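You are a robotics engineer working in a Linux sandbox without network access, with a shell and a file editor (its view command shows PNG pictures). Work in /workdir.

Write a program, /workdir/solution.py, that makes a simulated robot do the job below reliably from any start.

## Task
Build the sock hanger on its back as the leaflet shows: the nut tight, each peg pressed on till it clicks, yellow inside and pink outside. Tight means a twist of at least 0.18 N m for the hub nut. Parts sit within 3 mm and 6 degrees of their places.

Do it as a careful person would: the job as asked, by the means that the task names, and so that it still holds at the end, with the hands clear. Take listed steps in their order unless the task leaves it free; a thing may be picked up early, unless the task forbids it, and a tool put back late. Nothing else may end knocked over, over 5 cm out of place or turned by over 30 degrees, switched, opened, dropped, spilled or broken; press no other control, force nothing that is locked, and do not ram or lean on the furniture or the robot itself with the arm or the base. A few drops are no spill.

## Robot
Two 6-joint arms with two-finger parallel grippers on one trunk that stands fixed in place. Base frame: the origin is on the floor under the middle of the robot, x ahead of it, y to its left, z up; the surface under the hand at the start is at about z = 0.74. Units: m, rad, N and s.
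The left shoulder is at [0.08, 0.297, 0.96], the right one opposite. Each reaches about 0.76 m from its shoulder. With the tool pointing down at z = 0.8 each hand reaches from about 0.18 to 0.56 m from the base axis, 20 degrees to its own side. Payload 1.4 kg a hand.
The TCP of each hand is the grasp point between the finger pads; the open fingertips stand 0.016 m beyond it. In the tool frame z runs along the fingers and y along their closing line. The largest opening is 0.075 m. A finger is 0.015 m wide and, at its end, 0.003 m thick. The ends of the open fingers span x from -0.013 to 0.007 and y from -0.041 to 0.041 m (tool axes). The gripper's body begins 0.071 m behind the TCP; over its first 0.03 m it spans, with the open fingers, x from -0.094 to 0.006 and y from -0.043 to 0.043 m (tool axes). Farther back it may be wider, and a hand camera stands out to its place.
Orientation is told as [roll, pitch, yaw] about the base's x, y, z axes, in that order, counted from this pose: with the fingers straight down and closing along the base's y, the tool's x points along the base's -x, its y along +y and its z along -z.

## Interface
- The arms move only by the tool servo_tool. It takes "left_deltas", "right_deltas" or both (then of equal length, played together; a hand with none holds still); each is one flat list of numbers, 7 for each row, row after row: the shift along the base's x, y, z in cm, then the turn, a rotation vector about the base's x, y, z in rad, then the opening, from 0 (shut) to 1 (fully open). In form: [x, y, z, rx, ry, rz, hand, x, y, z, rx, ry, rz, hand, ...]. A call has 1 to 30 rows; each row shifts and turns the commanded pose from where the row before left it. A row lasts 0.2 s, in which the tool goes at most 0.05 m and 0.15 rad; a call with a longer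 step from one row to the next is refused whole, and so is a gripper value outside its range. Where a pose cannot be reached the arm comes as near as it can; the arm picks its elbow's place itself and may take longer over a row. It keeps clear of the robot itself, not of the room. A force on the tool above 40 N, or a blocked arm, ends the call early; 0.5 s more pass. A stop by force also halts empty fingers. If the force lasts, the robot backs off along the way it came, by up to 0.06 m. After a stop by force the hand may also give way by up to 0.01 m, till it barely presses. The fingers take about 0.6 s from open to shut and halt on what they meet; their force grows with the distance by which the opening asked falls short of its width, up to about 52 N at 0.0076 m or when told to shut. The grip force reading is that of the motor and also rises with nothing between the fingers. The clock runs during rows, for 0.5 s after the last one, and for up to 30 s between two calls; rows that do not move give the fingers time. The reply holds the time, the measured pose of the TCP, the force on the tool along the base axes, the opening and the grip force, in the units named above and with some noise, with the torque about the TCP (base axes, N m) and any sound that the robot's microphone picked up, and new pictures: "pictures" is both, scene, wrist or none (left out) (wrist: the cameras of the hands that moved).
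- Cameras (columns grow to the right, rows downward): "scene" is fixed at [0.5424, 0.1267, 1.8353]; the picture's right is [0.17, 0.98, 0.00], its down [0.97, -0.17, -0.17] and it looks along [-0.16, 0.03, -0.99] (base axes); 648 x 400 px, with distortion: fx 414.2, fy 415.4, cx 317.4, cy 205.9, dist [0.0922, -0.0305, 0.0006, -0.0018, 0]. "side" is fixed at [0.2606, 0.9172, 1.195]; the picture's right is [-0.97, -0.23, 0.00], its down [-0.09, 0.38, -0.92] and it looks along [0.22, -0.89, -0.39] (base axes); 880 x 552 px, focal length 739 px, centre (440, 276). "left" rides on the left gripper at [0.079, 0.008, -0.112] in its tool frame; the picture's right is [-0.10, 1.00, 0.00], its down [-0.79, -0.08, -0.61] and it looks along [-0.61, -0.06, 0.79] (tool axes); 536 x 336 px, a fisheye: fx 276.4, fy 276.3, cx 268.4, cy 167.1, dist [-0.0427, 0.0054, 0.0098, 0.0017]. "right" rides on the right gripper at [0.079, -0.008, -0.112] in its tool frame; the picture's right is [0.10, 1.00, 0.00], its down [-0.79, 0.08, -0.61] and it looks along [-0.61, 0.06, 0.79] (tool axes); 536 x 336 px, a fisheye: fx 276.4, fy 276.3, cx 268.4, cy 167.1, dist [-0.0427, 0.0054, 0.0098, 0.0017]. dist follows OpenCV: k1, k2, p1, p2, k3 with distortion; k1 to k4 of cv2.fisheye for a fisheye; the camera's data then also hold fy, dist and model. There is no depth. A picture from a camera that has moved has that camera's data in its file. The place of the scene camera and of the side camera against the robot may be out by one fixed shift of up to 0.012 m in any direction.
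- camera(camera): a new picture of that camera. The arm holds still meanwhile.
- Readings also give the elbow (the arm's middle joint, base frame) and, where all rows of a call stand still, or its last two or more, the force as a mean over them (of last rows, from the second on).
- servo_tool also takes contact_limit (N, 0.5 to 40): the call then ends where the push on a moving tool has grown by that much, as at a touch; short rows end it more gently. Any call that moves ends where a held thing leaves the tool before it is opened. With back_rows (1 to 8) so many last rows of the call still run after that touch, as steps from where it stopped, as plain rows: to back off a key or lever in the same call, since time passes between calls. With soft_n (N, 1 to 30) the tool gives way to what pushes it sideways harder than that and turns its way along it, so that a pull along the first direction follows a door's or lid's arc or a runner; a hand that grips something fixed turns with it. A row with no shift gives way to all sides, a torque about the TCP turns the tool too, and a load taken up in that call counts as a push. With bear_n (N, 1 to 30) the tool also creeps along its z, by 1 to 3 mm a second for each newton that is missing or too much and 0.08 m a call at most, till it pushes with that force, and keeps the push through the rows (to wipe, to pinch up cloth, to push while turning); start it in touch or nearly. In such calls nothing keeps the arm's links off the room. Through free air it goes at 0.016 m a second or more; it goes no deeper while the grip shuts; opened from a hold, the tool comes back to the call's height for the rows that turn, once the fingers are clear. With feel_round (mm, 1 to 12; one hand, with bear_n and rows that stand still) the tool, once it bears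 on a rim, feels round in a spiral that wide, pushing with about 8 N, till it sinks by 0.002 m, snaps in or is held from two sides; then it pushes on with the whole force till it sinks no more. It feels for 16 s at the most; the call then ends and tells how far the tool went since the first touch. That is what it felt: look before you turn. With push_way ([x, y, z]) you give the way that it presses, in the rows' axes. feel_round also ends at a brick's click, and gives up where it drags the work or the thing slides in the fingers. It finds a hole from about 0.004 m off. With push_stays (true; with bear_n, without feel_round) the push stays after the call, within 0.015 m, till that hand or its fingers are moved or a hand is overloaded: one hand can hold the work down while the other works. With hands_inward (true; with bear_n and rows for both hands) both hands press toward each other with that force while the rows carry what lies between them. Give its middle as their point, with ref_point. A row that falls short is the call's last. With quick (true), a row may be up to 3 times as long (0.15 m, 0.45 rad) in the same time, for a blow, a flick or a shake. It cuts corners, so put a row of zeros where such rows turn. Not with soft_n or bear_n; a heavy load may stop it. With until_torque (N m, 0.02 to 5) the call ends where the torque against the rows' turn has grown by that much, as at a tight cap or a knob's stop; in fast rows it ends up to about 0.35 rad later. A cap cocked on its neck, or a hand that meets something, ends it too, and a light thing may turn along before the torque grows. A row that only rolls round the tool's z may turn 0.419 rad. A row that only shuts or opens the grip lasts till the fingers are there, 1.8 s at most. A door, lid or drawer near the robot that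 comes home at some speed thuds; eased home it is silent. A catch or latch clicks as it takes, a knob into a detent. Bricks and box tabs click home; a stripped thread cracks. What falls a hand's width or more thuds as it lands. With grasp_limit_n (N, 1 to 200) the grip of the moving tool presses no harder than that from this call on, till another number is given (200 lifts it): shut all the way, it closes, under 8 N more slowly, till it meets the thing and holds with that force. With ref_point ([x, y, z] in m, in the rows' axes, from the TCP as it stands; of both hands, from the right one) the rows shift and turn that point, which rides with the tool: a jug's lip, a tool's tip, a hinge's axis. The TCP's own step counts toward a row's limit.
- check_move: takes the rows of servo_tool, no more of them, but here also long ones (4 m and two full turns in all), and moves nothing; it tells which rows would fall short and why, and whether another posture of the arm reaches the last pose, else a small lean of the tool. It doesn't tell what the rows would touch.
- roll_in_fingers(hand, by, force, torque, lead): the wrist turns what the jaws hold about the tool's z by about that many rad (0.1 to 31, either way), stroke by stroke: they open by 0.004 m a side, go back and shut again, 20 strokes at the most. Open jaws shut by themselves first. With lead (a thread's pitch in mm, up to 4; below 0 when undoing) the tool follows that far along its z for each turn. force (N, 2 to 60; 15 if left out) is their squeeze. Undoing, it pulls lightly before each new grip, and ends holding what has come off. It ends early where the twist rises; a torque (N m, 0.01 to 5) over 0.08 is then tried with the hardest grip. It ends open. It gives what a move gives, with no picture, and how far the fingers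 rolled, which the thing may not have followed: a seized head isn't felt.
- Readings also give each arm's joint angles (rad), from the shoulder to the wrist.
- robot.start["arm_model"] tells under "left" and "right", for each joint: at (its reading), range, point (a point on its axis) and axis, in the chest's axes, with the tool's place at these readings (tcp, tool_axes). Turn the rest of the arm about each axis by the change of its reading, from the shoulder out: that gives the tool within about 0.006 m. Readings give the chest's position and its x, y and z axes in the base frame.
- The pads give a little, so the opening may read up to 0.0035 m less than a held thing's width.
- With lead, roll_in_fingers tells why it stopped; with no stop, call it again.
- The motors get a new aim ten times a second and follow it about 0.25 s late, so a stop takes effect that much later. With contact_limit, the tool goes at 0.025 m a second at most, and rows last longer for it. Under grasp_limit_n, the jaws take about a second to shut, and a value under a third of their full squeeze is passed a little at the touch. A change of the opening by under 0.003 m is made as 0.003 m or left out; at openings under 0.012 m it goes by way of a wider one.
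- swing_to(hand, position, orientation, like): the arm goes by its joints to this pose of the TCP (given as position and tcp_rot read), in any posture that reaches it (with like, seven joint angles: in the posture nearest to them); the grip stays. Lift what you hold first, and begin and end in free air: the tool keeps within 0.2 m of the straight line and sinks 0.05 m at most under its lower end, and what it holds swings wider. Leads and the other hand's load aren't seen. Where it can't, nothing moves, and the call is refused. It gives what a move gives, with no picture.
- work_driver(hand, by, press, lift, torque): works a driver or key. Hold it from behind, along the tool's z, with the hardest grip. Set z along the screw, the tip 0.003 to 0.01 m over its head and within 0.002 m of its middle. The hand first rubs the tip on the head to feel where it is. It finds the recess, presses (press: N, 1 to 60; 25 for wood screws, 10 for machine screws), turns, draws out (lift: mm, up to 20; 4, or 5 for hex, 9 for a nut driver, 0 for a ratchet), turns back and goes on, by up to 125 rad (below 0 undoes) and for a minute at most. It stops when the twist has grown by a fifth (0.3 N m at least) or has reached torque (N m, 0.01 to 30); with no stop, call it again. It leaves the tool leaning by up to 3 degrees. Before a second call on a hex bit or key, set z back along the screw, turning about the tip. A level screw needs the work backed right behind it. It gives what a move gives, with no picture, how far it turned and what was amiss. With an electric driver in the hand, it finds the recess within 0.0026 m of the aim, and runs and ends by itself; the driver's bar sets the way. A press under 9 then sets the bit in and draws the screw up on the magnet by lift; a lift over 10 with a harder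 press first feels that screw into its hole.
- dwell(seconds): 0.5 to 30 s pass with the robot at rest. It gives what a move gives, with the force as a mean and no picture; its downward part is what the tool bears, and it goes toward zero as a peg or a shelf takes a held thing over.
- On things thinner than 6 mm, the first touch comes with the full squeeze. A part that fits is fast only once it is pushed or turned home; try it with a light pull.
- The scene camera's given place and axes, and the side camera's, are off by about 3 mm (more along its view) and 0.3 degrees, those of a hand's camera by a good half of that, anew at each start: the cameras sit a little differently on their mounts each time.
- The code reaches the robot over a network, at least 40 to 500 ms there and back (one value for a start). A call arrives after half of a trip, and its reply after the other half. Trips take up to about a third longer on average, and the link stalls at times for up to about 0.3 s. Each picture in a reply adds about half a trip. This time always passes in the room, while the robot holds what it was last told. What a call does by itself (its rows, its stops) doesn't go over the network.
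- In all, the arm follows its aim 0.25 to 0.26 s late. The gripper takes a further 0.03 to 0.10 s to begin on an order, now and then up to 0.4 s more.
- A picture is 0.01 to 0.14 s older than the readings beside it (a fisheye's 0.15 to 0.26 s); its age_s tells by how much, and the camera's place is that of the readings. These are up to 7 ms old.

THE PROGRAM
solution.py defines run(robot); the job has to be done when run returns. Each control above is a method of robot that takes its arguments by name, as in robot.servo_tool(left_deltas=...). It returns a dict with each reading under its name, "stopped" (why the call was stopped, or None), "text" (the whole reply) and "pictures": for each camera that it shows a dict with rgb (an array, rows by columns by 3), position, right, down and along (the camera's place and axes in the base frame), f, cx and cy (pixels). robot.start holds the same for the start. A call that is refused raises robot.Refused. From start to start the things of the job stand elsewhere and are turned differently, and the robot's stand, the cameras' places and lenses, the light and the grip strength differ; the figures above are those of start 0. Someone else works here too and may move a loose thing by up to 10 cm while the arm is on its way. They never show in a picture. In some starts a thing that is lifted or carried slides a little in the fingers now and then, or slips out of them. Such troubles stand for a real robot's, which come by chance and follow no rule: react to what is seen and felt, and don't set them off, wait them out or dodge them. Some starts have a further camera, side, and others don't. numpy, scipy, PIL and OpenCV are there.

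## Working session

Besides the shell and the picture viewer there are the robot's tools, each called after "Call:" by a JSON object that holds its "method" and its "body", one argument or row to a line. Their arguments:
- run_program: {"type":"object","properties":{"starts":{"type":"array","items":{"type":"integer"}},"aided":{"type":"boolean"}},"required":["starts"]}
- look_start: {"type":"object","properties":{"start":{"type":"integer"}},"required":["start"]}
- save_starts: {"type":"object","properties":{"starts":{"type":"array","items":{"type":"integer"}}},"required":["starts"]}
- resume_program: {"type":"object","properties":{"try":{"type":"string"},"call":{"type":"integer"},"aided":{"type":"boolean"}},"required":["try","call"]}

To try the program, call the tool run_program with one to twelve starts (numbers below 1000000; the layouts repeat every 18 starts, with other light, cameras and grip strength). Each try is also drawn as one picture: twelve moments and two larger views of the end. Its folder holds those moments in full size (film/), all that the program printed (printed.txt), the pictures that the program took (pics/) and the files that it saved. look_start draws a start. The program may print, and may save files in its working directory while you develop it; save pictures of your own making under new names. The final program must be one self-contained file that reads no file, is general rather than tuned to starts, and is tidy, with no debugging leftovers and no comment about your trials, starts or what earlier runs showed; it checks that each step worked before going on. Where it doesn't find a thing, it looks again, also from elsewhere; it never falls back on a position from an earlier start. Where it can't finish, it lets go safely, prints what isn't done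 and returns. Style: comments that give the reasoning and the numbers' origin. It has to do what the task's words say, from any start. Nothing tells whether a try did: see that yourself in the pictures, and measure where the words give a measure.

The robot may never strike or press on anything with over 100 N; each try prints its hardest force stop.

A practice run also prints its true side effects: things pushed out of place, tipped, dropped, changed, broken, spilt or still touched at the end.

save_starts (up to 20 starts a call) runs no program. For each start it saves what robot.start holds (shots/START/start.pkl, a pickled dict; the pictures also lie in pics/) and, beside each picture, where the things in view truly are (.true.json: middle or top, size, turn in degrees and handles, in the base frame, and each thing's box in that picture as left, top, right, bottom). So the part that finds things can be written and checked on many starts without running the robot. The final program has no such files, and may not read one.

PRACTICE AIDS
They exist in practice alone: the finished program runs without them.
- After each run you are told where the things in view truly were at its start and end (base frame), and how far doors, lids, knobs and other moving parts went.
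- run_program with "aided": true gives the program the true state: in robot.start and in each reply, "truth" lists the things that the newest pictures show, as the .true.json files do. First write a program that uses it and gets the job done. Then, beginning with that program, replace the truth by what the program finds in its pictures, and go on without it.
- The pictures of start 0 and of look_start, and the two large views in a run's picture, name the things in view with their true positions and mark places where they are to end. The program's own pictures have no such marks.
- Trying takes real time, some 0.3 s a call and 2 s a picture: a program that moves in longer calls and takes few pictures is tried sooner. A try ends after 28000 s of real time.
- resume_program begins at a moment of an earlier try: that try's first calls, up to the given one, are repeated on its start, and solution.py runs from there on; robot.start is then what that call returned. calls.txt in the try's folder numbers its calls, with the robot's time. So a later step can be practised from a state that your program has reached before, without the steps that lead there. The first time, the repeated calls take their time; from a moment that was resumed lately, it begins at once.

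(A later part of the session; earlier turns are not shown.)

```bash
cd /workdir; ls; ls src dev runs; wc -l src/*.py; cat src/a_geometry.py src/b_models.py
```

```text
dev
pics
runs
shots
solution.py
src
start0
v
dev:
base0.py
build.py
calib0.py
calib1.py
calib2.py
calib3.py
cam.py
errfit.py
errfit2.py
exp_fine.py
exp_survey.py
hand1.py
kin.py
lib.py
main1.py
main2.py
mont.py
ortho.py
par.sh
parts.py
pegfit.py
rec.py
sets.pkl
sets1.pkl
sets2.pkl
sets3.pkl
shp.py
t.py
t_plan.py
t_survey.py
z.py

runs:
002_start1
003_start0
004_start3
006_start3
007_start0
007_start1
007_start10
007_start11
007_start15
007_start16
007_start2
007_start4
007_start5
007_start6
007_start8
007_start9
008_start0
009_start0
010_start0
011_start0
012_start0
013_start0

src:
a_geometry.py
b_models.py
c_vision.py
d_state.py
e_world.py
f_plan.py
g_skills.py
h_job.py
  165 src/a_geometry.py
  180 src/b_models.py
  232 src/c_vision.py
  207 src/d_state.py
  314 src/e_world.py
  154 src/f_plan.py
  181 src/g_skills.py
  161 src/h_job.py
 1594 total
"""Builds the sock hanger: hub, four arms, hook, clamp disc, nut, four yellow and four pink pegs.

The arms read their own pose some degrees wrong, so nothing is done blind. Solid models of the
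parts are fitted to the edges in the hand cameras' pictures, and one Kalman filter holds the
parts' poses together with each arm's errors. A planner with the arms' kinematics and a height
map of the table picks hand, grip and path. Each step is looked at before the next one begins.

Lengths are in m and angles in rad; only the parts' models are written in mm.
"""
from collections import defaultdict

import cv2
import numpy as np
from scipy.linalg import block_diag
from scipy.optimize import linear_sum_assignment
from scipy.spatial import cKDTree
from scipy.spatial.transform import Rotation

MM = 1e-3
DEG = np.pi / 180
X, Y, Z = np.eye(3)
DOWN = np.diag([-1., 1., -1.])  # the tool's axes where it reads roll = pitch = yaw = 0


# ---------------------------------------------------------------------------------- geometry
# A pose is a 4 x 4 matrix; most helpers also take stacks of them. A twist is a small motion
# (shift, rotation vector) of a body, told at a given point.

def unit(v):
    return v / (np.linalg.norm(v, axis=-1, keepdims=True) + 1e-12)


def ramp(x, zero, one):
    return np.clip((x - zero) / (one - zero), 0, 1)


def wrap(angle):
    return (angle + np.pi) % (2 * np.pi) - np.pi


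def rot(vector):
    vector = np.asarray(vector, float)
    matrices = Rotation.from_rotvec(vector.reshape(-1, 3)).as_matrix()
    return matrices.reshape(*vector.shape[:-1], 3, 3)


def rotvec(R):
    return Rotation.from_matrix(R.reshape(-1, 3, 3)).as_rotvec().reshape(R.shape[:-1])


def pose(p=(0, 0, 0), R=np.eye(3)):
    p = np.asarray(p, float)
    T = np.zeros(np.broadcast_shapes(p.shape[:-1], R.shape[:-2]) + (4, 4))
    T[..., :3, :3], T[..., :3, 3], T[..., 3, 3] = R, p, 1
    return T


def turn(axis, angle):
    return pose(R=rot(np.multiply.outer(angle, axis)))


def inverse(T):
    R = np.swapaxes(T[..., :3, :3], -1, -2)
    return pose(-(R @ T[..., :3, 3:])[..., 0], R)


def carry(T, points):
    """One point, or a row of points, taken along by each pose."""
    if np.ndim(points) == 1:
        return T[..., :3, :3] @ points + T[..., :3, 3]
    return points @ np.swapaxes(T[..., :3, :3], -1, -2) + T[..., None, :3, 3]


def raised(T, height):
    return pose(np.multiply.outer(height, Z)) @ T


def heading(T):
    return np.arctan2(T[..., 1, 0], T[..., 0, 0])


def twisted(T, twist, at):
    R = rot(twist[3:])
    return pose(at + twist[:3] - R @ at, R) @ T


def twist_between(A, B, at):
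    """The twist, told at a point of A, that takes A to B."""
    move = B @ inverse(A)
    return np.r_[carry(move, at) - at, rotvec(move[:3, :3])]


def lever(told_at, wanted_at):
    """The matrix that tells a twist at another point."""
    L = np.eye(6)
    L[:3, 3:] = np.cross(wanted_at - told_at, np.eye(3))
    return L


def twist_axes(R):
    """The matrix that takes a twist from the axes R to those that R is told in."""
    return np.kron(np.eye(2), R)


def spread(shift, angle):
    """Covariance of a twist, from standard deviations in mm and degrees (one or three of each)."""
    return np.diag(np.r_[np.ones(3) * shift * MM, np.ones(3) * angle * DEG] ** 2)


class Linkage:
    """One arm's joints: a slewing base, three parallel pitch joints, a side swing and a roll."""
    USED = [0, 1, 3, 4, 5, 6]  # the third of the seven readings is a joint that this arm lacks
    LEAST_BEND = 0.3           # a straighter elbow can hardly move the tool in or out

    def __init__(self, model, chest):
        self.at, self.range, axes, points = (
            np.array(model[key])[self.USED] for key in ('at', 'range', 'axis', 'point'))
        self.axes, self.points = unit(axes), points + chest
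        self.base = self.points[0]
        self.tool = pose(np.add(model['tcp'], chest), rot(rotvec(np.array(model['tool_axes']).T)))
        # The pitch joints work in an upright plane, in which a point is: outward + 1j * up.
        self.out = np.cross(self.axes[1], Z)
        wrist = self.points[5] + self.axes[5] * ((self.points[4] - self.points[5]) @ self.axes[5])
        self.wrist = carry(inverse(self.tool), wrist)
        chain = np.vstack([self.points[1:4], wrist]) - self.base
        chain = chain @ self.out + 1j * chain[:, 2]
        self.shoulder, self.links = chain[0], np.diff(chain)
        # The two arms are mirror images, so some joints count the other way round.
        self.sense = np.sign([self.axes[0] @ Z, 1, 1, 1, self.axes[4] @ self.out,
                              self.axes[5] @ self.tool[:3, 2]])

    def forward(self, q, with_axes=False):
        T, axes, points = np.eye(4), [], []
        for i, (axis, point) in enumerate(zip(self.axes, self.points)):
            axes.append(T[..., :3, :3] @ axis)
            points.append(carry(T, point))
            T = T @ pose(point) @ turn(axis, q[..., i] - self.at[i]) @ pose(-point)
        return (T @ self.tool, axes, points) if with_axes else T @ self.tool

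    def solve(self, T, offsets):
        """Joint readings for the poses, or the nearest within range, and the room left in rad."""
        wrist = carry(T, self.wrist) - self.base
        out = unit(wrist * [1, 1, 0])
        up, up0 = -T[..., :3, 2], -self.tool[:3, 2]
        pitch = np.angle(((up * out).sum(-1) + 1j * up[..., 2]) / (up0 @ self.out + 1j * up0[2]))
        swing = np.arcsin(up0 @ self.axes[1]) - np.arcsin((up * np.cross(Z, out)).sum(-1))
        span = (wrist * out).sum(-1) + 1j * wrist[..., 2] - self.shoulder
        span = span - self.links[2] * np.exp(1j * pitch)
        a, b = np.abs(self.links[:2])
        cosine = (np.abs(span) ** 2 - a * a - b * b) / (2 * a * b)
        straightest = np.cos(self.LEAST_BEND + offsets[2])
        bend = np.arccos(np.clip(cosine, -1, straightest))
        upper = np.angle(span * (a + b * np.exp(1j * bend)) / self.links[0])
        fore = upper - bend - np.angle(self.links[1] / self.links[0])
        # The roll shows in where the side swing's axis points in the tool's frame.
        axis = (self.axes[4] @ self.out + 1j * self.axes[4][2]) * np.exp(1j * pitch)
        axis = np.einsum('...i,...ij', axis.real[..., None] * out + axis.imag[..., None] * Z,
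                         T[..., :3, :2]) @ [1, 1j]
        roll = np.angle((self.axes[4] @ self.tool[:3, :2] @ [1, 1j]) / axis)
        slew = np.angle((out @ [1, 1j, 0]) / (self.out @ [1, 1j, 0]))
        change = np.stack([slew, -upper, upper - fore, fore - pitch, swing, roll], -1)
        q = wrap(self.at + self.sense * change - offsets)
        room = np.minimum(q - self.range[:, 0], self.range[:, 1] - q).min(-1)
        room = np.minimum(room, 2 * (straightest - cosine))
        return np.clip(q, self.range[:, 0] + 0.01, self.range[:, 1] - 0.01), room


# ------------------------------------------------------------------------------------ models

class Solid:
    """Convex pieces (each a pair of outlines, in mm), with points along their outer edges."""

    def __init__(self, pieces, holes=(), spacing=1.5):
        self.pieces = [np.vstack(piece) * MM for piece in pieces]
        self.holes = [(np.array([x, 0, z]) * MM, radius * MM, facing * Z)
                      for x, z, radius, facing in holes]
        self.corners = np.vstack(self.pieces)
        self.middle = (self.corners.min(0) + self.corners.max(0)) / 2
        squares = (self.corners - self.middle) ** 2
        self.radius = np.sqrt(squares.sum(1).max())
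        self.levers = np.sqrt((squares.sum(1)[:, None] - squares).max(0))  # about its three axes
        normals, offsets, edges = [], [], []
        for piece in self.pieces:
            low, high = np.split(piece, 2)
            low1, high1 = np.roll(low, -1, 0), np.roll(high, -1, 0)
            n = unit(1e6 * np.vstack([np.cross(high1 - low, high - low1),
                                      np.cross(low, low1).sum(0), np.cross(high, high1).sum(0)]))
            on = np.vstack([(low + low1 + high + high1) / 4, low.mean(0), high.mean(0)])
            n *= np.sign(((on - piece.mean(0)) * n).sum(1))[:, None]
            normals.append(n)
            offsets.append((n * on).sum(1))
            for i in range(len(low)):
                edges += [(low[i], low1[i], n[i], n[-2]), (high[i], high1[i], n[i], n[-1]),
                          (low[i], high[i], n[i], n[(i - 1) % len(low)])]
        self.first = np.cumsum([0] + [len(n) for n in normals[:-1]])
        self.normals, self.offsets = np.vstack(normals), np.concatenate(offsets)
        self._sample_edges(*map(np.array, zip(*edges)), spacing * MM)

    def _sample_edges(self, a, b, n1, n2, spacing):
        counts = np.maximum(1, np.round(np.linalg.norm(b - a, axis=1) / spacing)).astype(int)
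        k = np.repeat(np.arange(len(a)), counts)
        share = np.concatenate([(np.arange(n) + 0.5) / n for n in counts])
        points, along, n1, n2 = a[k] + (b - a)[k] * share[:, None], unit(b - a)[k], n1[k], n2[k]
        # Where pieces join, an edge is buried, or is a crease between one face and the other piece.
        e, across = 0.2 * MM, unit(n1 - n2)
        covered1 = self.holds(points + e * (across + 0.2 * n1))
        covered2 = self.holds(points + e * (0.2 * n2 - across))
        covered = self.holds(points + e * (n1 + n2))
        crease = covered & (covered1 != covered2)
        n1 = np.where((crease & covered1)[:, None], -n1, n1)
        n2 = np.where((crease & covered2)[:, None], -n2, n2)
        keep = crease | ~(covered1 | covered2 | covered)
        rows = [np.stack([points, along, n1, n2], 1)[keep]]
        convex = [~crease[keep]]
        for centre, radius, facing in self.holes:
            out, normal = ring(1, 0, 14), np.tile(facing, (14, 1))
            rows.append(np.stack([centre + radius * out, np.cross(normal, out), normal,
                                  normal - 0.01 * out], 1))
            convex.append(np.zeros(14, bool))
        self.points, self.along, self.n1, self.n2 = np.swapaxes(np.vstack(rows), 0, 1)
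        self.convex = np.concatenate(convex)
        self.sharp = ((self.n1 * self.n2).sum(1) < 0.6) | ~self.convex

    def holds(self, points):
        beyond = points @ self.normals.T - self.offsets
        return (np.maximum.reduceat(beyond, self.first, 1) < 0).any(1)

    def blocks(self, starts, end):
        """Whether the lines from each start to the end pass through the solid."""
        a = (starts @ self.normals.T - self.offsets).astype(np.float32)
        b = (end @ self.normals.T - self.offsets).astype(np.float32)
        cut = a / (a - b + 1e-12)
        enters = np.maximum.reduceat(np.where(a > 0, np.where(b > 0, 2, cut), 0), self.first, 1)
        leaves = np.minimum.reduceat(np.where(b > 0, cut, 1), self.first, 1)
        return (enters < leaves).any(1)

    def skin(self, spacing):
        """Points all over the surface, about that many mm apart."""
        points = []
        for piece in self.pieces:
            low, high = np.split(piece, 2)
            rings = [np.tile(low.mean(0), (len(low), 1)), low, high,
                     np.tile(high.mean(0), (len(low), 1))]
            for a, b in zip(rings, rings[1:]):
                for outline in np.linspace(a, b, int(np.abs(b - a).max() / spacing / MM * 2) + 2):
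                    sides = np.roll(outline, -1, 0) - outline
                    shares = np.linspace(0, 1, int(np.abs(sides).max() / spacing / MM * 2) + 2)
                    points.append((outline + shares[:, None, None] * sides).reshape(-1, 3))
        points = np.vstack(points)
        points = points[np.argsort(-np.linalg.norm(points - self.middle, axis=1))]
        return points[np.unique(np.round(points / spacing / MM), axis=0, return_index=True)[1]]


def ring(radius, z, n, x=0):
    angles = np.arange(n) * 2 * np.pi / n
    return np.c_[x + radius * np.cos(angles), radius * np.sin(angles), np.full(n, z)]


def cylinder(radius, z0, z1, n, x=0):
    return ring(radius, z0, n, x), ring(radius, z1, n, x)


def oblong(x0, x1, y0, y1, z):
    return np.array([(x0, y0, z), (x1, y0, z), (x1, y1, z), (x0, y1, z)], float)


def block(x0, x1, half_width, z0, z1):
    return tuple(oblong(x0, x1, -half_width, half_width, z) for z in (z0, z1))


def swung(piece, degrees):
    return tuple(carry(turn(Z, degrees * DEG), outline) for outline in piece)


# The parts' sizes were measured in close pictures from the hand cameras. Each model stands on
# z = 0, the way up that the part is built in, with the hole or stud that locates it at x = 0.
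PIN_CIRCLE = 27.0            # radius of the hub's five pins
ARM_SLOTS = (45, 135, 225, 315)  # degrees from the hook's slot
STUDS = dict(yellow=68.2, pink=124.3)  # along an arm, from its hole
BAR_TOP = 16.1
HEAD_TOP = 16.6


def hub_model():
    pieces = [cylinder(43.5, 0, 3.8, 48), cylinder(8, 3.8, 15.3, 24), cylinder(3, 15.3, 38.5, 12)]
    pieces += [swung(cylinder(3, 3.8, 15.2, 12, PIN_CIRCLE), a) for a in (0, *ARM_SLOTS)]
    slots = (0, *ARM_SLOTS, 360)
    for a, b in zip(slots, slots[1:]):  # the rim is straight blocks between the slots
        joints = np.linspace(a + 10.4, b - 10.4, 3 + (b - a) // 90)
        half = (joints[1] - joints[0]) / 2
        pieces += [swung(block(37.6, 42.5, 41 * np.tan(half * DEG), 3.8, 15.6), angle)
                   for angle in joints[:-1] + half]
    return Solid(pieces)


def bar_model(length, extras):
    """An arm or the hook: a bar whose head, with the hole, is cut back to lie over the hub."""
    pieces = [block(-6.8, 19, 6.35, 5.4, HEAD_TOP), block(19, length, 6.35, 0, BAR_TOP)]
    return Solid(pieces + extras, [(0, HEAD_TOP, 3.3, 1), (0, 5.4, 3.3, -1)])


def hook_model():
    tube = ring(5.5, 0, 12)
    cuts = [np.c_[66.2 + (24.9 + tube[:, 0]) * np.cos(a), (24.9 + tube[:, 0]) * np.sin(a),
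                  5.6 + tube[:, 1]] for a in np.linspace(-181, 79, 12) * DEG]
    return bar_model(43.6, list(zip(cuts, cuts[1:])))


def peg_model():
    def slab(*outline):
        return tuple(np.insert(np.array(outline), 1, y, 1) for y in (-5.4, 5.4))

    leg = slab((3.5, 12), (9.3, 12), (7.3, 36), (0.7, 36))
    jaws = slab((7.3, 36), (5.2, 62), (0.6, 67), (-0.6, 67), (-5.2, 62), (-7.3, 36))
    return Solid([cylinder(5.9, 0, 9.4, 16), block(-9.3, 9.3, 5.4, 9.4, 12),
                  leg, swung(leg, 180), jaws])


def finger_pieces(side, opening, margin=0):
    """One finger: (z, back edge's x, thickness) from tip to root; its front edge is at x = 7."""
    cuts = [(16, -7, 3), (-10, -27, 7), (-45, -58, 22), (-66, -94, 23)]
    cuts = [oblong(x - margin, 7 + margin, opening / 2 - margin, opening / 2 + thick + margin, z)
            * [1, side, 1] for z, x, thick in cuts]
    return list(zip(cuts, cuts[1:]))


SOLIDS = dict(
    hub=hub_model(),
    arm=bar_model(135.2, [cylinder(2.4, BAR_TOP, 24, 12, x) for x in STUDS.values()]),
    hook=hook_model(),
    disc=Solid([cylinder(36, 0, 3, 48), cylinder(14.7, 3, 13, 32)],
               [(0, 13, 3.2, 1), (0, 0, 3.2, -1)]),
    nut=Solid([cylinder(8, 0, 2, 24), cylinder(12.8, 2, 14, 32)],
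              [(0, 14, 3.2, 1), (0, 0, 3.2, -1)]),
    peg=peg_model(),
    mat=Solid([block(-137, 137, 407, -0.1, 0)], spacing=6))

MAT_TOP = 0.747    # what the parts stand on; the filter ties both arms' heights to it
TABLE_TOP = 0.740
MAT_HALF = np.array([0.140, 0.410])  # the mat's board; its cloth is 3 mm smaller all round
CLOTH = 2 * MM     # the cloth's pile hides this much of whatever stands on it

CELL = 2 * MM  # of the maps of the table
GRID = np.stack(np.meshgrid(np.arange(0, 0.95, CELL), np.arange(-0.75, 0.75, CELL), TABLE_TOP,
                            indexing='ij'), -1)[:, :, 0]
```

```bash
cd /workdir; cat src/c_vision.py src/d_state.py
```

```text
# ------------------------------------------------------------------------------------ vision

def colour_maps(rgb):
    """For each colour that matters, how surely each pixel has it (0 to 1).

    The ratios of red and blue to green hardly change with shade or exposure.
    """
    light = np.log(cv2.GaussianBlur(rgb.astype(np.float32), (0, 0), 0.7) + 6)
    u, v, top = light[..., 0] - light[..., 1], light[..., 2] - light[..., 1], light.max(2)
    lit = ramp(top, np.log(26), np.log(40))
    purple = v / np.maximum(u, 0.1)
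    maps = dict(
        teal=ramp(u, -0.28, -0.5) * ramp(v, 0.3, 0.15) * ramp(v - u, 0.2, 0.4) * lit,
        yellow=ramp(v, -0.7, -1.0) * ramp(u, 0.0, 0.1) * ramp(u, 0.7, 0.55) * lit,
        pink=ramp(u, 0.25, 0.45) * ramp(purple, 0.08, 0.2) * lit,
        red=ramp(u, 0.6, 0.9) * ramp(purple, 0.2, 0.1) * ramp(v, -0.45, -0.3) * lit,
        white=(ramp(u, -0.12, -0.05) * ramp(u, 0.3, 0.2) * ramp(v, -0.4, -0.28)
               * ramp(v, 0.25, 0.12) * ramp(top, np.log(60), np.log(95))),
        blue=ramp(v, 0.1, 0.25) * ramp(u, 0.2, 0.05) * ramp(u + v, -0.3, -0.1),
        green=ramp(u, -0.05, -0.12) * ramp(v, -0.05, -0.12) * ramp(v - u, 0.3, 0.15))
    maps['ground'] = np.maximum(maps['blue'], maps['green'])
    return {name: values.astype(np.float32) for name, values in maps.items()}


def look_up(image, pixels):
    """The image's values between pixels; cv2.remap takes only maps of modest width."""
    flat = pixels.reshape(-1, 2).astype(np.float32)
    padded = np.pad(flat, ((0, 1024 - len(flat) % 1024), (0, 0))).reshape(-1, 1024, 2)
    values = cv2.remap(image, padded, None, cv2.INTER_LINEAR, borderMode=cv2.BORDER_REPLICATE)
    return values.reshape(-1, *image.shape[2:])[:len(flat)].reshape(
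        *pixels.shape[:-1], *image.shape[2:])


class View:
    """A picture with its lens and, in T, the best guess at its camera's pose."""

    def __init__(self, picture):
        self.rgb = picture['rgb'].astype(np.float32)
        self.colours = colour_maps(self.rgb)
        self.size = np.array(self.rgb.shape[1::-1])
        self.pixels = np.dstack(np.meshgrid(*map(np.arange, self.size)))
        self.f = np.array([picture['f'], picture.get('fy', picture['f'])])
        self.centre = np.array([picture['cx'], picture['cy']])
        self.dist = picture.get('dist', np.zeros(5))
        self.fisheye = picture.get('model') == 'fisheye'
        axes = np.c_[picture['right'], picture['down'], picture['along']]
        self.T = self.given = pose(picture['position'], rot(rotvec(axes)))

    def _lens(self, flat):
        """Where the lens puts a ray; rays are told by their angle for a fisheye, else by slope."""
        k, r2 = self.dist, (flat ** 2).sum(-1, keepdims=True)
        if self.fisheye:
            return flat * (1 + r2 * (k[0] + r2 * (k[1] + r2 * (k[2] + r2 * k[3]))))
        skew = np.array([k[3], k[2]])
        radial = 1 + r2 * (k[0] + r2 * (k[1] + r2 * k[4]))
        return flat * (radial + 2 * (flat @ skew)[..., None]) + r2 * skew

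    def project(self, points):
        p = (points - self.T[:3, 3]) @ self.T[:3, :3]
        r = np.linalg.norm(p[..., :2], axis=-1, keepdims=True) + 1e-12
        scale = np.arctan2(r, p[..., 2:]) / r if self.fisheye else 1 / p[..., 2:]
        return self._lens(p[..., :2] * scale) * self.f + self.centre

    def at_height(self, pixels, z):
        """Where the pixels' rays come down to a height; rays that don't are taken far away."""
        flat = wanted = (pixels - self.centre) / self.f
        for _ in range(8):
            flat = flat + 0.8 * (wanted - self._lens(flat))
        r = np.linalg.norm(flat, axis=-1, keepdims=True) + 1e-12
        angle = r if self.fisheye else np.arctan(r)
        rays = np.concatenate([flat / r * np.sin(angle), np.cos(angle)], -1) @ self.T[:3, :3].T
        return self.T[:3, 3] + rays * (z - self.T[2, 3]) / np.minimum(rays[..., 2:], -1e-3)

    def shows(self, pixels):
        inside = ((pixels > 4) & (pixels < self.size - 5)).all(-1)
        if self.fisheye:  # its corners are dark
            inside &= np.linalg.norm(pixels - self.centre, axis=-1) < 0.52 * self.size[0]
        return inside

    def distance(self, points):
        return np.linalg.norm(points - self.T[:3, 3], axis=-1)

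    def blobs(self, colour, where):
        mask = np.uint8(where & (self.colours[colour] > 0.5))
        count, labels = cv2.connectedComponents(
            cv2.morphologyEx(mask, cv2.MORPH_OPEN, np.ones((3, 3))))
        return [labels == k for k in range(1, count)]

    def silhouette(self, solid, T, mask=None, corner=(0, 0)):
        mask = np.zeros(self.size[::-1], np.uint8) if mask is None else mask
        pixels = (self.project(carry(T, solid.corners)) - corner) * 8
        for piece in np.split(pixels, np.cumsum([len(p) for p in solid.pieces[:-1]])):
            cv2.fillConvexPoly(mask, cv2.convexHull(np.int32(piece)), 1, shift=3)
        return mask


class Edges:
    """The points of a solid's edges that a view should show, and how they move with the solid."""

    def __init__(self, view, solid, T, blockers):
        eye = carry(inverse(T), view.T[:3, 3])
        sight = unit(eye - solid.points)
        f1, f2 = (solid.n1 * sight).sum(1), (solid.n2 * sight).sum(1)
        contour = ((f1 > 0) != (f2 > 0)) & solid.convex
        k = np.flatnonzero(contour | (solid.sharp & (f1 > 0.1) & (f2 > 0.1)))
        bulge = unit(solid.n1[k] + solid.n2[k])
        out = unit(np.cross(solid.along[k], sight[k]))
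        out *= np.where((out * bulge).sum(1) < 0, -1, 1)[:, None]
        starts = solid.points[k] + 0.2 * MM * bulge + 0.3 * MM * sight[k]
        seen = ~solid.blocks(starts, eye)
        k, out, starts = k[seen], out[seen], carry(T, starts[seen])
        # On the outline the part's colour ends; other edges have the part on both sides.
        outline = contour[k] & ~solid.blocks(solid.points[k] + MM * out - 0.2 * sight[k], eye)
        points, out = carry(T, solid.points[k]), out @ T[:3, :3].T
        sunk = (points[:, 2] < MAT_TOP + CLOTH) & (solid is not SOLIDS['mat'])
        pixels = view.project(points)
        seen = view.shows(pixels)
        for other, at in blockers:
            back = inverse(at)
            seen[seen] = ~other.blocks(carry(back, starts[seen]), carry(back, view.T[:3, 3]))
        self.whole = outline.sum()
        points, out, along = points[seen], out[seen], solid.along[k[seen]] @ T[:3, :3].T
        self.pixels, self.outline, self.sunk = pixels[seen], outline[seen], sunk[seen]
        self.along = unit(view.project(points + 0.1 * MM * along) - self.pixels)
        moved = (view.project(points + 0.1 * MM * out) - self.pixels) / (0.1 * MM)
        moved -= self.along * (moved * self.along).sum(1, keepdims=True)
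        self.out = unit(moved)
        gain = out * np.linalg.norm(moved, axis=1, keepdims=True)
        self.jacobian = np.c_[gain, np.cross(points - carry(T, solid.middle), gain)]

    def across(self, offsets, part=slice(None)):
        return self.pixels[part, None] + offsets[..., None] * self.out[part, None]

    def find(self, view, colour, reach):
        """For each point, how many pixels farther out the picture has an edge, and how clear."""
        steps = np.arange(-reach - 2, reach + 2.01, 0.5)
        lines = self.across(steps)
        rgb = sum(look_up(view.rgb, lines + k * self.along[:, None]) for k in (-0.8, 0, 0.8)) / 3
        slope, ends = np.zeros((2, *rgb.shape[:2]))
        slope[:, 2:-2] = np.linalg.norm(rgb[:, 4:] - rgb[:, :-4], axis=2) / 2
        own = look_up(view.colours[colour], lines)
        ends[:, 4:-4] = own[:, :-8] * (1 - own[:, 8:])
        peak = (slope >= np.roll(slope, 1, 1)) & (slope > np.roll(slope, -1, 1))
        merit = np.sqrt(slope) * peak * np.where(self.outline[:, None], 0.25 + ends, 1)
        merit *= np.exp(-0.8 * (steps / reach) ** 2) * (np.abs(steps) <= reach)
        rows, best = np.arange(len(merit)), np.clip(merit.argmax(1), 3, len(steps) - 4)
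        a, b, c = (slope[rows, best + k] for k in (-1, 0, 1))
        found = steps[best] + np.clip(0.25 * (a - c) / np.minimum(a - 2 * b + c, -1e-6), -1, 1)
        # Blur makes the brighter side look up to half a pixel wider than it is.
        inner, outer = (rgb[rows, best + k] @ [0.3, 0.59, 0.11] for k in (-3, 3))
        found -= 0.5 * (inner - outer) / (inner + outer + 1)
        clear = ramp(b, 3, 14) * (merit[rows, best] > 0)
        return found, clear * np.where(self.outline, 0.3 + 0.7 * ends[rows, best], 0.8)


class Fit:
    """A solid's pose fitted to one view, starting from a guess with the given covariance.

    T            the pose found
    seen         the share of the outline that lies in view
    support      the share of that outline which the picture bears out
    score        edges borne out less edges missed, to choose between look-alike poses
    information  and pull: what the picture says about the twist from the guess, for the filter
    """
    LEAST_POINTS = 12
    NOISE = 0.8  # pixels; wide, since neighbouring points err alike
    SWELL = 0.4  # pixels
    TRIALS = np.random.default_rng(0).normal(size=(1500, 6)) * np.linspace(0, 1.5, 1500)[:, None]

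    def __init__(self, view, solid, colour, guess, covariance, blockers):
        self.T, self.seen, self.support, self.score, self.good = guess, 0, 0, -np.inf, False
        self.information, self.pull = np.zeros((6, 6)), np.zeros(6)
        middle, twist = carry(guess, solid.middle), np.zeros(6)
        edges = Edges(view, solid, guess, blockers)
        if edges.outline.sum() < self.LEAST_POINTS:
            return
        doubt = np.sqrt((edges.jacobian @ covariance * edges.jacobian).sum(1).mean())
        if doubt > 2:
            twist = self._rough(view.colours[colour], edges, covariance, doubt)
        for reach in [r for r in (14, 8, 5) if r < 2 * doubt] + [3, 2]:
            edges = Edges(view, solid, twisted(guess, twist, middle), blockers)
            if edges.outline.sum() < self.LEAST_POINTS:
                return
            found, clear = edges.find(view, colour, reach)
            J, outline, step, misses = edges.jacobian, edges.outline, np.zeros(6), found
            for _ in range(4):  # least squares, heeding ever less the points that disagree
                weight = clear * np.where(edges.sunk, 0.1, 1) / self.NOISE ** 2
                weight /= 1 + (misses / (reach / 3)) ** 2
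                # The whole outline may look too wide or too narrow, which says nothing of distance.
                share = weight * outline / (weight @ outline + self.SWELL ** -2)
                heeded = weight[:, None] * (J - np.outer(outline, share @ J))
                self.information = J.T @ heeded
                self.pull = self.information @ twist + found @ heeded
                step = covariance @ np.linalg.solve(
                    np.eye(6) + self.information @ covariance, self.pull) - twist
                misses = found - J @ step
                misses -= outline * np.clip(share @ misses, -1, 1)
            twist = twist + step
        slack = np.where(edges.sunk, 2.5, 1)
        match = clear * np.exp(-0.5 * (misses / slack) ** 2)
        self.T = twisted(guess, twist, middle)
        self.seen = edges.outline.sum() / edges.whole
        self.support = match[edges.outline].mean()
        self.good = self.support > 0.45
        self.edges, self.twist = edges, twist
        self.score = (match - 0.25)[~edges.sunk].sum()
        self.score += 60 * self._hole_contrast(view, solid)
        self.score *= 1 if self.T[2, 2] > 0.6 else 0.8  # most parts lie the right way up

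    def _hole_contrast(self, view, solid):
        """How much darker the hole is than the face round it; a hole that isn't there counts against."""
        for centre, radius, facing in solid.holes:
            if facing @ unit(carry(inverse(self.T), view.T[:3, 3]) - centre) > 0.4:
                rings = centre + np.array([0.45, 1.55])[:, None, None] * ring(radius, 0, 12)
                pixels = view.project(carry(self.T, rings))
                if view.shows(pixels).all():
                    hole, face = np.median(look_up(view.rgb, pixels).max(2), axis=1)
                    return ramp(hole / (face + 1), 0.95, 0.6) - 0.5
        return 0

    def _rough(self, own, edges, covariance, doubt):
        """Of many likely twists, the one whose outline best parts the colour from the rest."""
        values, vectors = np.linalg.eigh(covariance)
        twists = self.TRIALS * np.sqrt(np.maximum(values, 0)) @ vectors.T
        some = np.flatnonzero(edges.outline)[::1 + edges.outline.sum() // 80]
        shifts, gap = edges.jacobian[some] @ twists.T, 1.5 + doubt / 6
        own = cv2.GaussianBlur(own, (0, 0), gap / 2)
        contrast = (look_up(own, edges.across(shifts - gap, some))
                    - look_up(own, edges.across(shifts + gap, some)))
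        return twists[np.argmax(contrast.mean(0) - 0.005 * (self.TRIALS ** 2).sum(1))]


# ---------------------------------------------------------------------- what is known, and how well

class Filter:
    """One Kalman filter over the errors of all poses. Each owner keeps its own best guess."""

    def __init__(self):
        self.P, self.owners = np.zeros((0, 0)), []

    def enrol(self, owner, covariance):
        self.P = block_diag(self.P, covariance)
        self.owners.append(owner)
        return slice(len(self.P) - len(covariance), len(self.P))

    def covariance(self, G):
        return G @ self.P @ G.T

    def correct(self, G, information, pull):
        """Takes in a measurement of G times the errors, given in information form."""
        PG = self.P @ G.T
        gain = PG @ np.linalg.inv(np.eye(len(G)) + information @ G @ PG)
        self.P = self.P - gain @ information @ PG.T
        self.P = (self.P + self.P.T) / 2
        step = gain @ pull
        for owner in self.owners:
            owner.absorb(step[owner.slot])

    def replace(self, slot, G, noise=0):
        """The errors in that slot become G times the present errors, plus fresh noise."""
        A = np.eye(len(self.P))
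        A[slot] = G
        self.P = A @ self.P @ A.T
        self.P[slot, slot] += noise


class Part:
    """A part, with its pose T in the frame of its carrier: a hand, another part or the room."""

    def __init__(self, state, kind, colour):
        self.state, self.kind, self.colour, self.solid = state, kind, colour, SOLIDS[kind]
        self.sort, self.T, self.carrier = (kind, colour), None, None
        self.clearest = 0  # how good the best view of it was, since it last moved
        self.spoilt = defaultdict(float)  # for each hand, extra costs of grips that have failed
        self.slot = state.enrol(self, np.zeros((6, 6)))

    def __str__(self):
        return f'{self.colour} {self.kind}'

    def frame(self):
        return self.carrier.where() if self.carrier else np.eye(4)

    def where(self):
        return self.frame() @ self.T

    def middle(self):
        return carry(self.where(), self.solid.middle)

    def jacobian(self, at):
        """How the part's twist at a point follows from the filter's errors."""
        G = self.carrier.jacobian(at) if self.carrier else np.zeros((6, len(self.state.P)))
        G[:, self.slot] += lever(self.middle(), at) @ twist_axes(self.frame()[:3, :3])
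        return G

    def absorb(self, step):
        if self.T is not None:
            self.T = twisted(self.T, step, carry(self.T, self.solid.middle))

    def put(self, T, covariance, carrier=None):
        """Starts afresh from this pose."""
        self.T, self.carrier = T, carrier
        self.state.replace(self.slot, 0, covariance)

    def give_to(self, carrier):
        """From now on the part moves with this carrier."""
        T, at = self.where(), self.middle()
        G = self.jacobian(at) - (carrier.jacobian(at) if carrier else 0)
        self.carrier = carrier
        self.T = inverse(self.frame()) @ T
        self.state.replace(self.slot, twist_axes(self.frame()[:3, :3].T) @ G)

    def loosen(self, covariance, about=None):
        """The part may have moved on its carrier; the covariance is in the carrier's axes."""
        L = np.eye(6) if about is None else lever(about, carry(self.T, self.solid.middle))
        self.state.P[self.slot, self.slot] += L @ covariance @ L.T

    def tie(self, T, covariance, about):
        """Takes in that the part must lie about so on its carrier."""
        G = np.zeros((6, len(self.state.P)))
        G[:, self.slot] = lever(carry(self.T, self.solid.middle), about)
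        information = np.linalg.inv(covariance)
        self.state.correct(G, information, information @ twist_between(self.T, T, about))


class Mishap(Exception):
    """A step went otherwise than planned; whoever catches it looks afresh and tries again."""


class Hand:
    """An arm: its readings, their errors as far as they are known, and its moves."""
    # The errors, in this order: the joints' zeros, the arm's stand, what these two leave
    # unexplained in the present posture, and the camera's seat on the gripper.
    JOINTS, STAND, LOCAL, SEAT = (slice(k, k + 6) for k in range(0, 24, 6))
    LOCAL_ERROR = spread(0.8, 0.2)
    FULL_OPENING = 0.075

    def __init__(self, robot, name, state):
        self.robot, self.name, self.state = robot, name, state
        self.side = 1 if name == 'left' else -1
        self.linkage = Linkage(robot.start['arm_model'][name], robot.start['chest position'])
        self.errors = np.zeros(24)
        self.slot = state.enrol(self, block_diag(
            np.eye(6) * (2 * DEG) ** 2, spread(12, 0.5), self.LOCAL_ERROR, spread(1.8, 0.2)))
        self.q, self.opening = None, self.FULL_OPENING
        self.read(robot.start)
        # It waits at the side, out of the other arm's way and the scene camera's view. Its home,
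        # high over the near edge of the table, is a way round anything on the table.
        self.parked = pose([0.26, 0.58 * self.side, 1.0], rot(0.95 * self.side * Z) @ DOWN)
        self.home = self.solve(pose([0.3, 0.28 * self.side, 1.0], DOWN))[0]

    def read(self, reply):
        q = np.array(reply[self.name + '_joint angles'])[Linkage.USED]
        if self.q is not None:  # the local error is forgotten over about half a radian
            kept = np.exp(-np.linalg.norm(q - self.q) / 0.5)
            local = np.arange(len(self.state.P))[self.slot][self.LOCAL]
            slot = slice(local[0], local[-1] + 1)
            self.errors[self.LOCAL] *= kept
            self.state.replace(slot, kept * np.eye(len(self.state.P))[slot],
                               (1 - kept ** 2) * self.LOCAL_ERROR)
        R = Rotation.from_euler('xyz', reply[self.name + '_tcp_rot']).as_matrix() @ DOWN
        self.q, self.reading = q, pose(reply[self.name + '_position'], R)
        self.width = reply[self.name + '_width']
        self.force = np.array(reply.get(self.name + '_mean force',
                                        reply[self.name + '_wrist_force']))
        self._update()

    def absorb(self, step):
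        self.errors += step
        self._update()

    def _update(self):
        self.stand = twisted(np.eye(4), self.errors[self.STAND], self.linkage.base)
        T, self.axes, self.points = self.linkage.forward(self.q + self.errors[self.JOINTS], True)
        T = self.stand @ T @ inverse(self.linkage.forward(self.q)) @ self.reading
        self.T = twisted(T, self.errors[self.LOCAL], T[:3, 3])

    def where(self):
        return self.T

    def camera(self, view):
        seat = twisted(np.eye(4), self.errors[self.SEAT], np.zeros(3))
        return self.T @ inverse(self.reading) @ view.given @ seat

    def jacobian(self, at, view=None):
        """How the twist of the tool, or of the view's camera, follows from the filter's errors."""
        G = np.zeros((6, len(self.state.P)))
        own = G[:, self.slot]
        own[:, self.JOINTS] = np.c_[np.cross(self.axes, at - np.array(self.points)), self.axes].T
        own[:, self.STAND] = lever(self.linkage.base, at)
        own[:, self.LOCAL] = lever(self.T[:3, 3], at)
        if view:
            own[:, self.SEAT] = lever(view.T[:3, 3], at) @ twist_axes(view.T[:3, :3])
        return G

    def solve(self, T):
        """The joint readings that truly put the tool at these poses, and the room they leave."""
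        return self.linkage.solve(inverse(self.stand) @ T, self.errors[self.JOINTS])

    def tool_at(self, q):
        return self.stand @ self.linkage.forward(q + self.errors[self.JOINTS])

    def reading_for(self, T):
        T = twisted(T, -self.errors[self.LOCAL], T[:3, 3])
        q = self.solve(T)[0]
        return T @ inverse(self.tool_at(q)) @ self.linkage.forward(q)

    def play(self, steps, rest=0, **options):
        """Sends rows of (shift, turn) and then that many still ones."""
        steps = np.vstack([np.reshape(steps, (-1, 6)), np.zeros((rest, 6))])
        rows = np.c_[steps[:, :3] * 100, steps[:, 3:],
                     np.full(len(steps), self.opening / self.FULL_OPENING)]
        for chunk in np.array_split(rows, -(-len(rows) // 30)):
            reply = self.robot.servo_tool(**{self.name + '_deltas': chunk.ravel().tolist()},
                                          **options)
            self.read(reply)
            if reply['stopped']:
                break
        return reply

    def steps_to(self, T, pace):
        """Equal rows for the straight way to a true pose, at most that many m in each."""
        twist = twist_between(self.reading, self.reading_for(T), self.reading[:3, 3])
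        rows = int(max(np.linalg.norm(twist[:3]) / pace, np.linalg.norm(twist[3:]) / 0.1)) + 1
        return np.tile(twist / rows, (rows, 1))

    def steps_along(self, *paths):
        """Rows along closely sampled paths of the joints, within the limits for one row."""
        steps, last = [], self.linkage.forward(self.q)
        for path in paths:
            for k, T in enumerate(self.linkage.forward(path)):
                twist = twist_between(last, T, last[:3, 3])
                share = max(np.linalg.norm(twist[:3]) / 0.03, np.linalg.norm(twist[3:]) / 0.11)
                if share > (1 if k < len(path) - 1 else 0.1):
                    rows = int(share / 1.3) + 1
                    steps += [twist / rows] * rows
                    last = T
        return np.array(steps)
```

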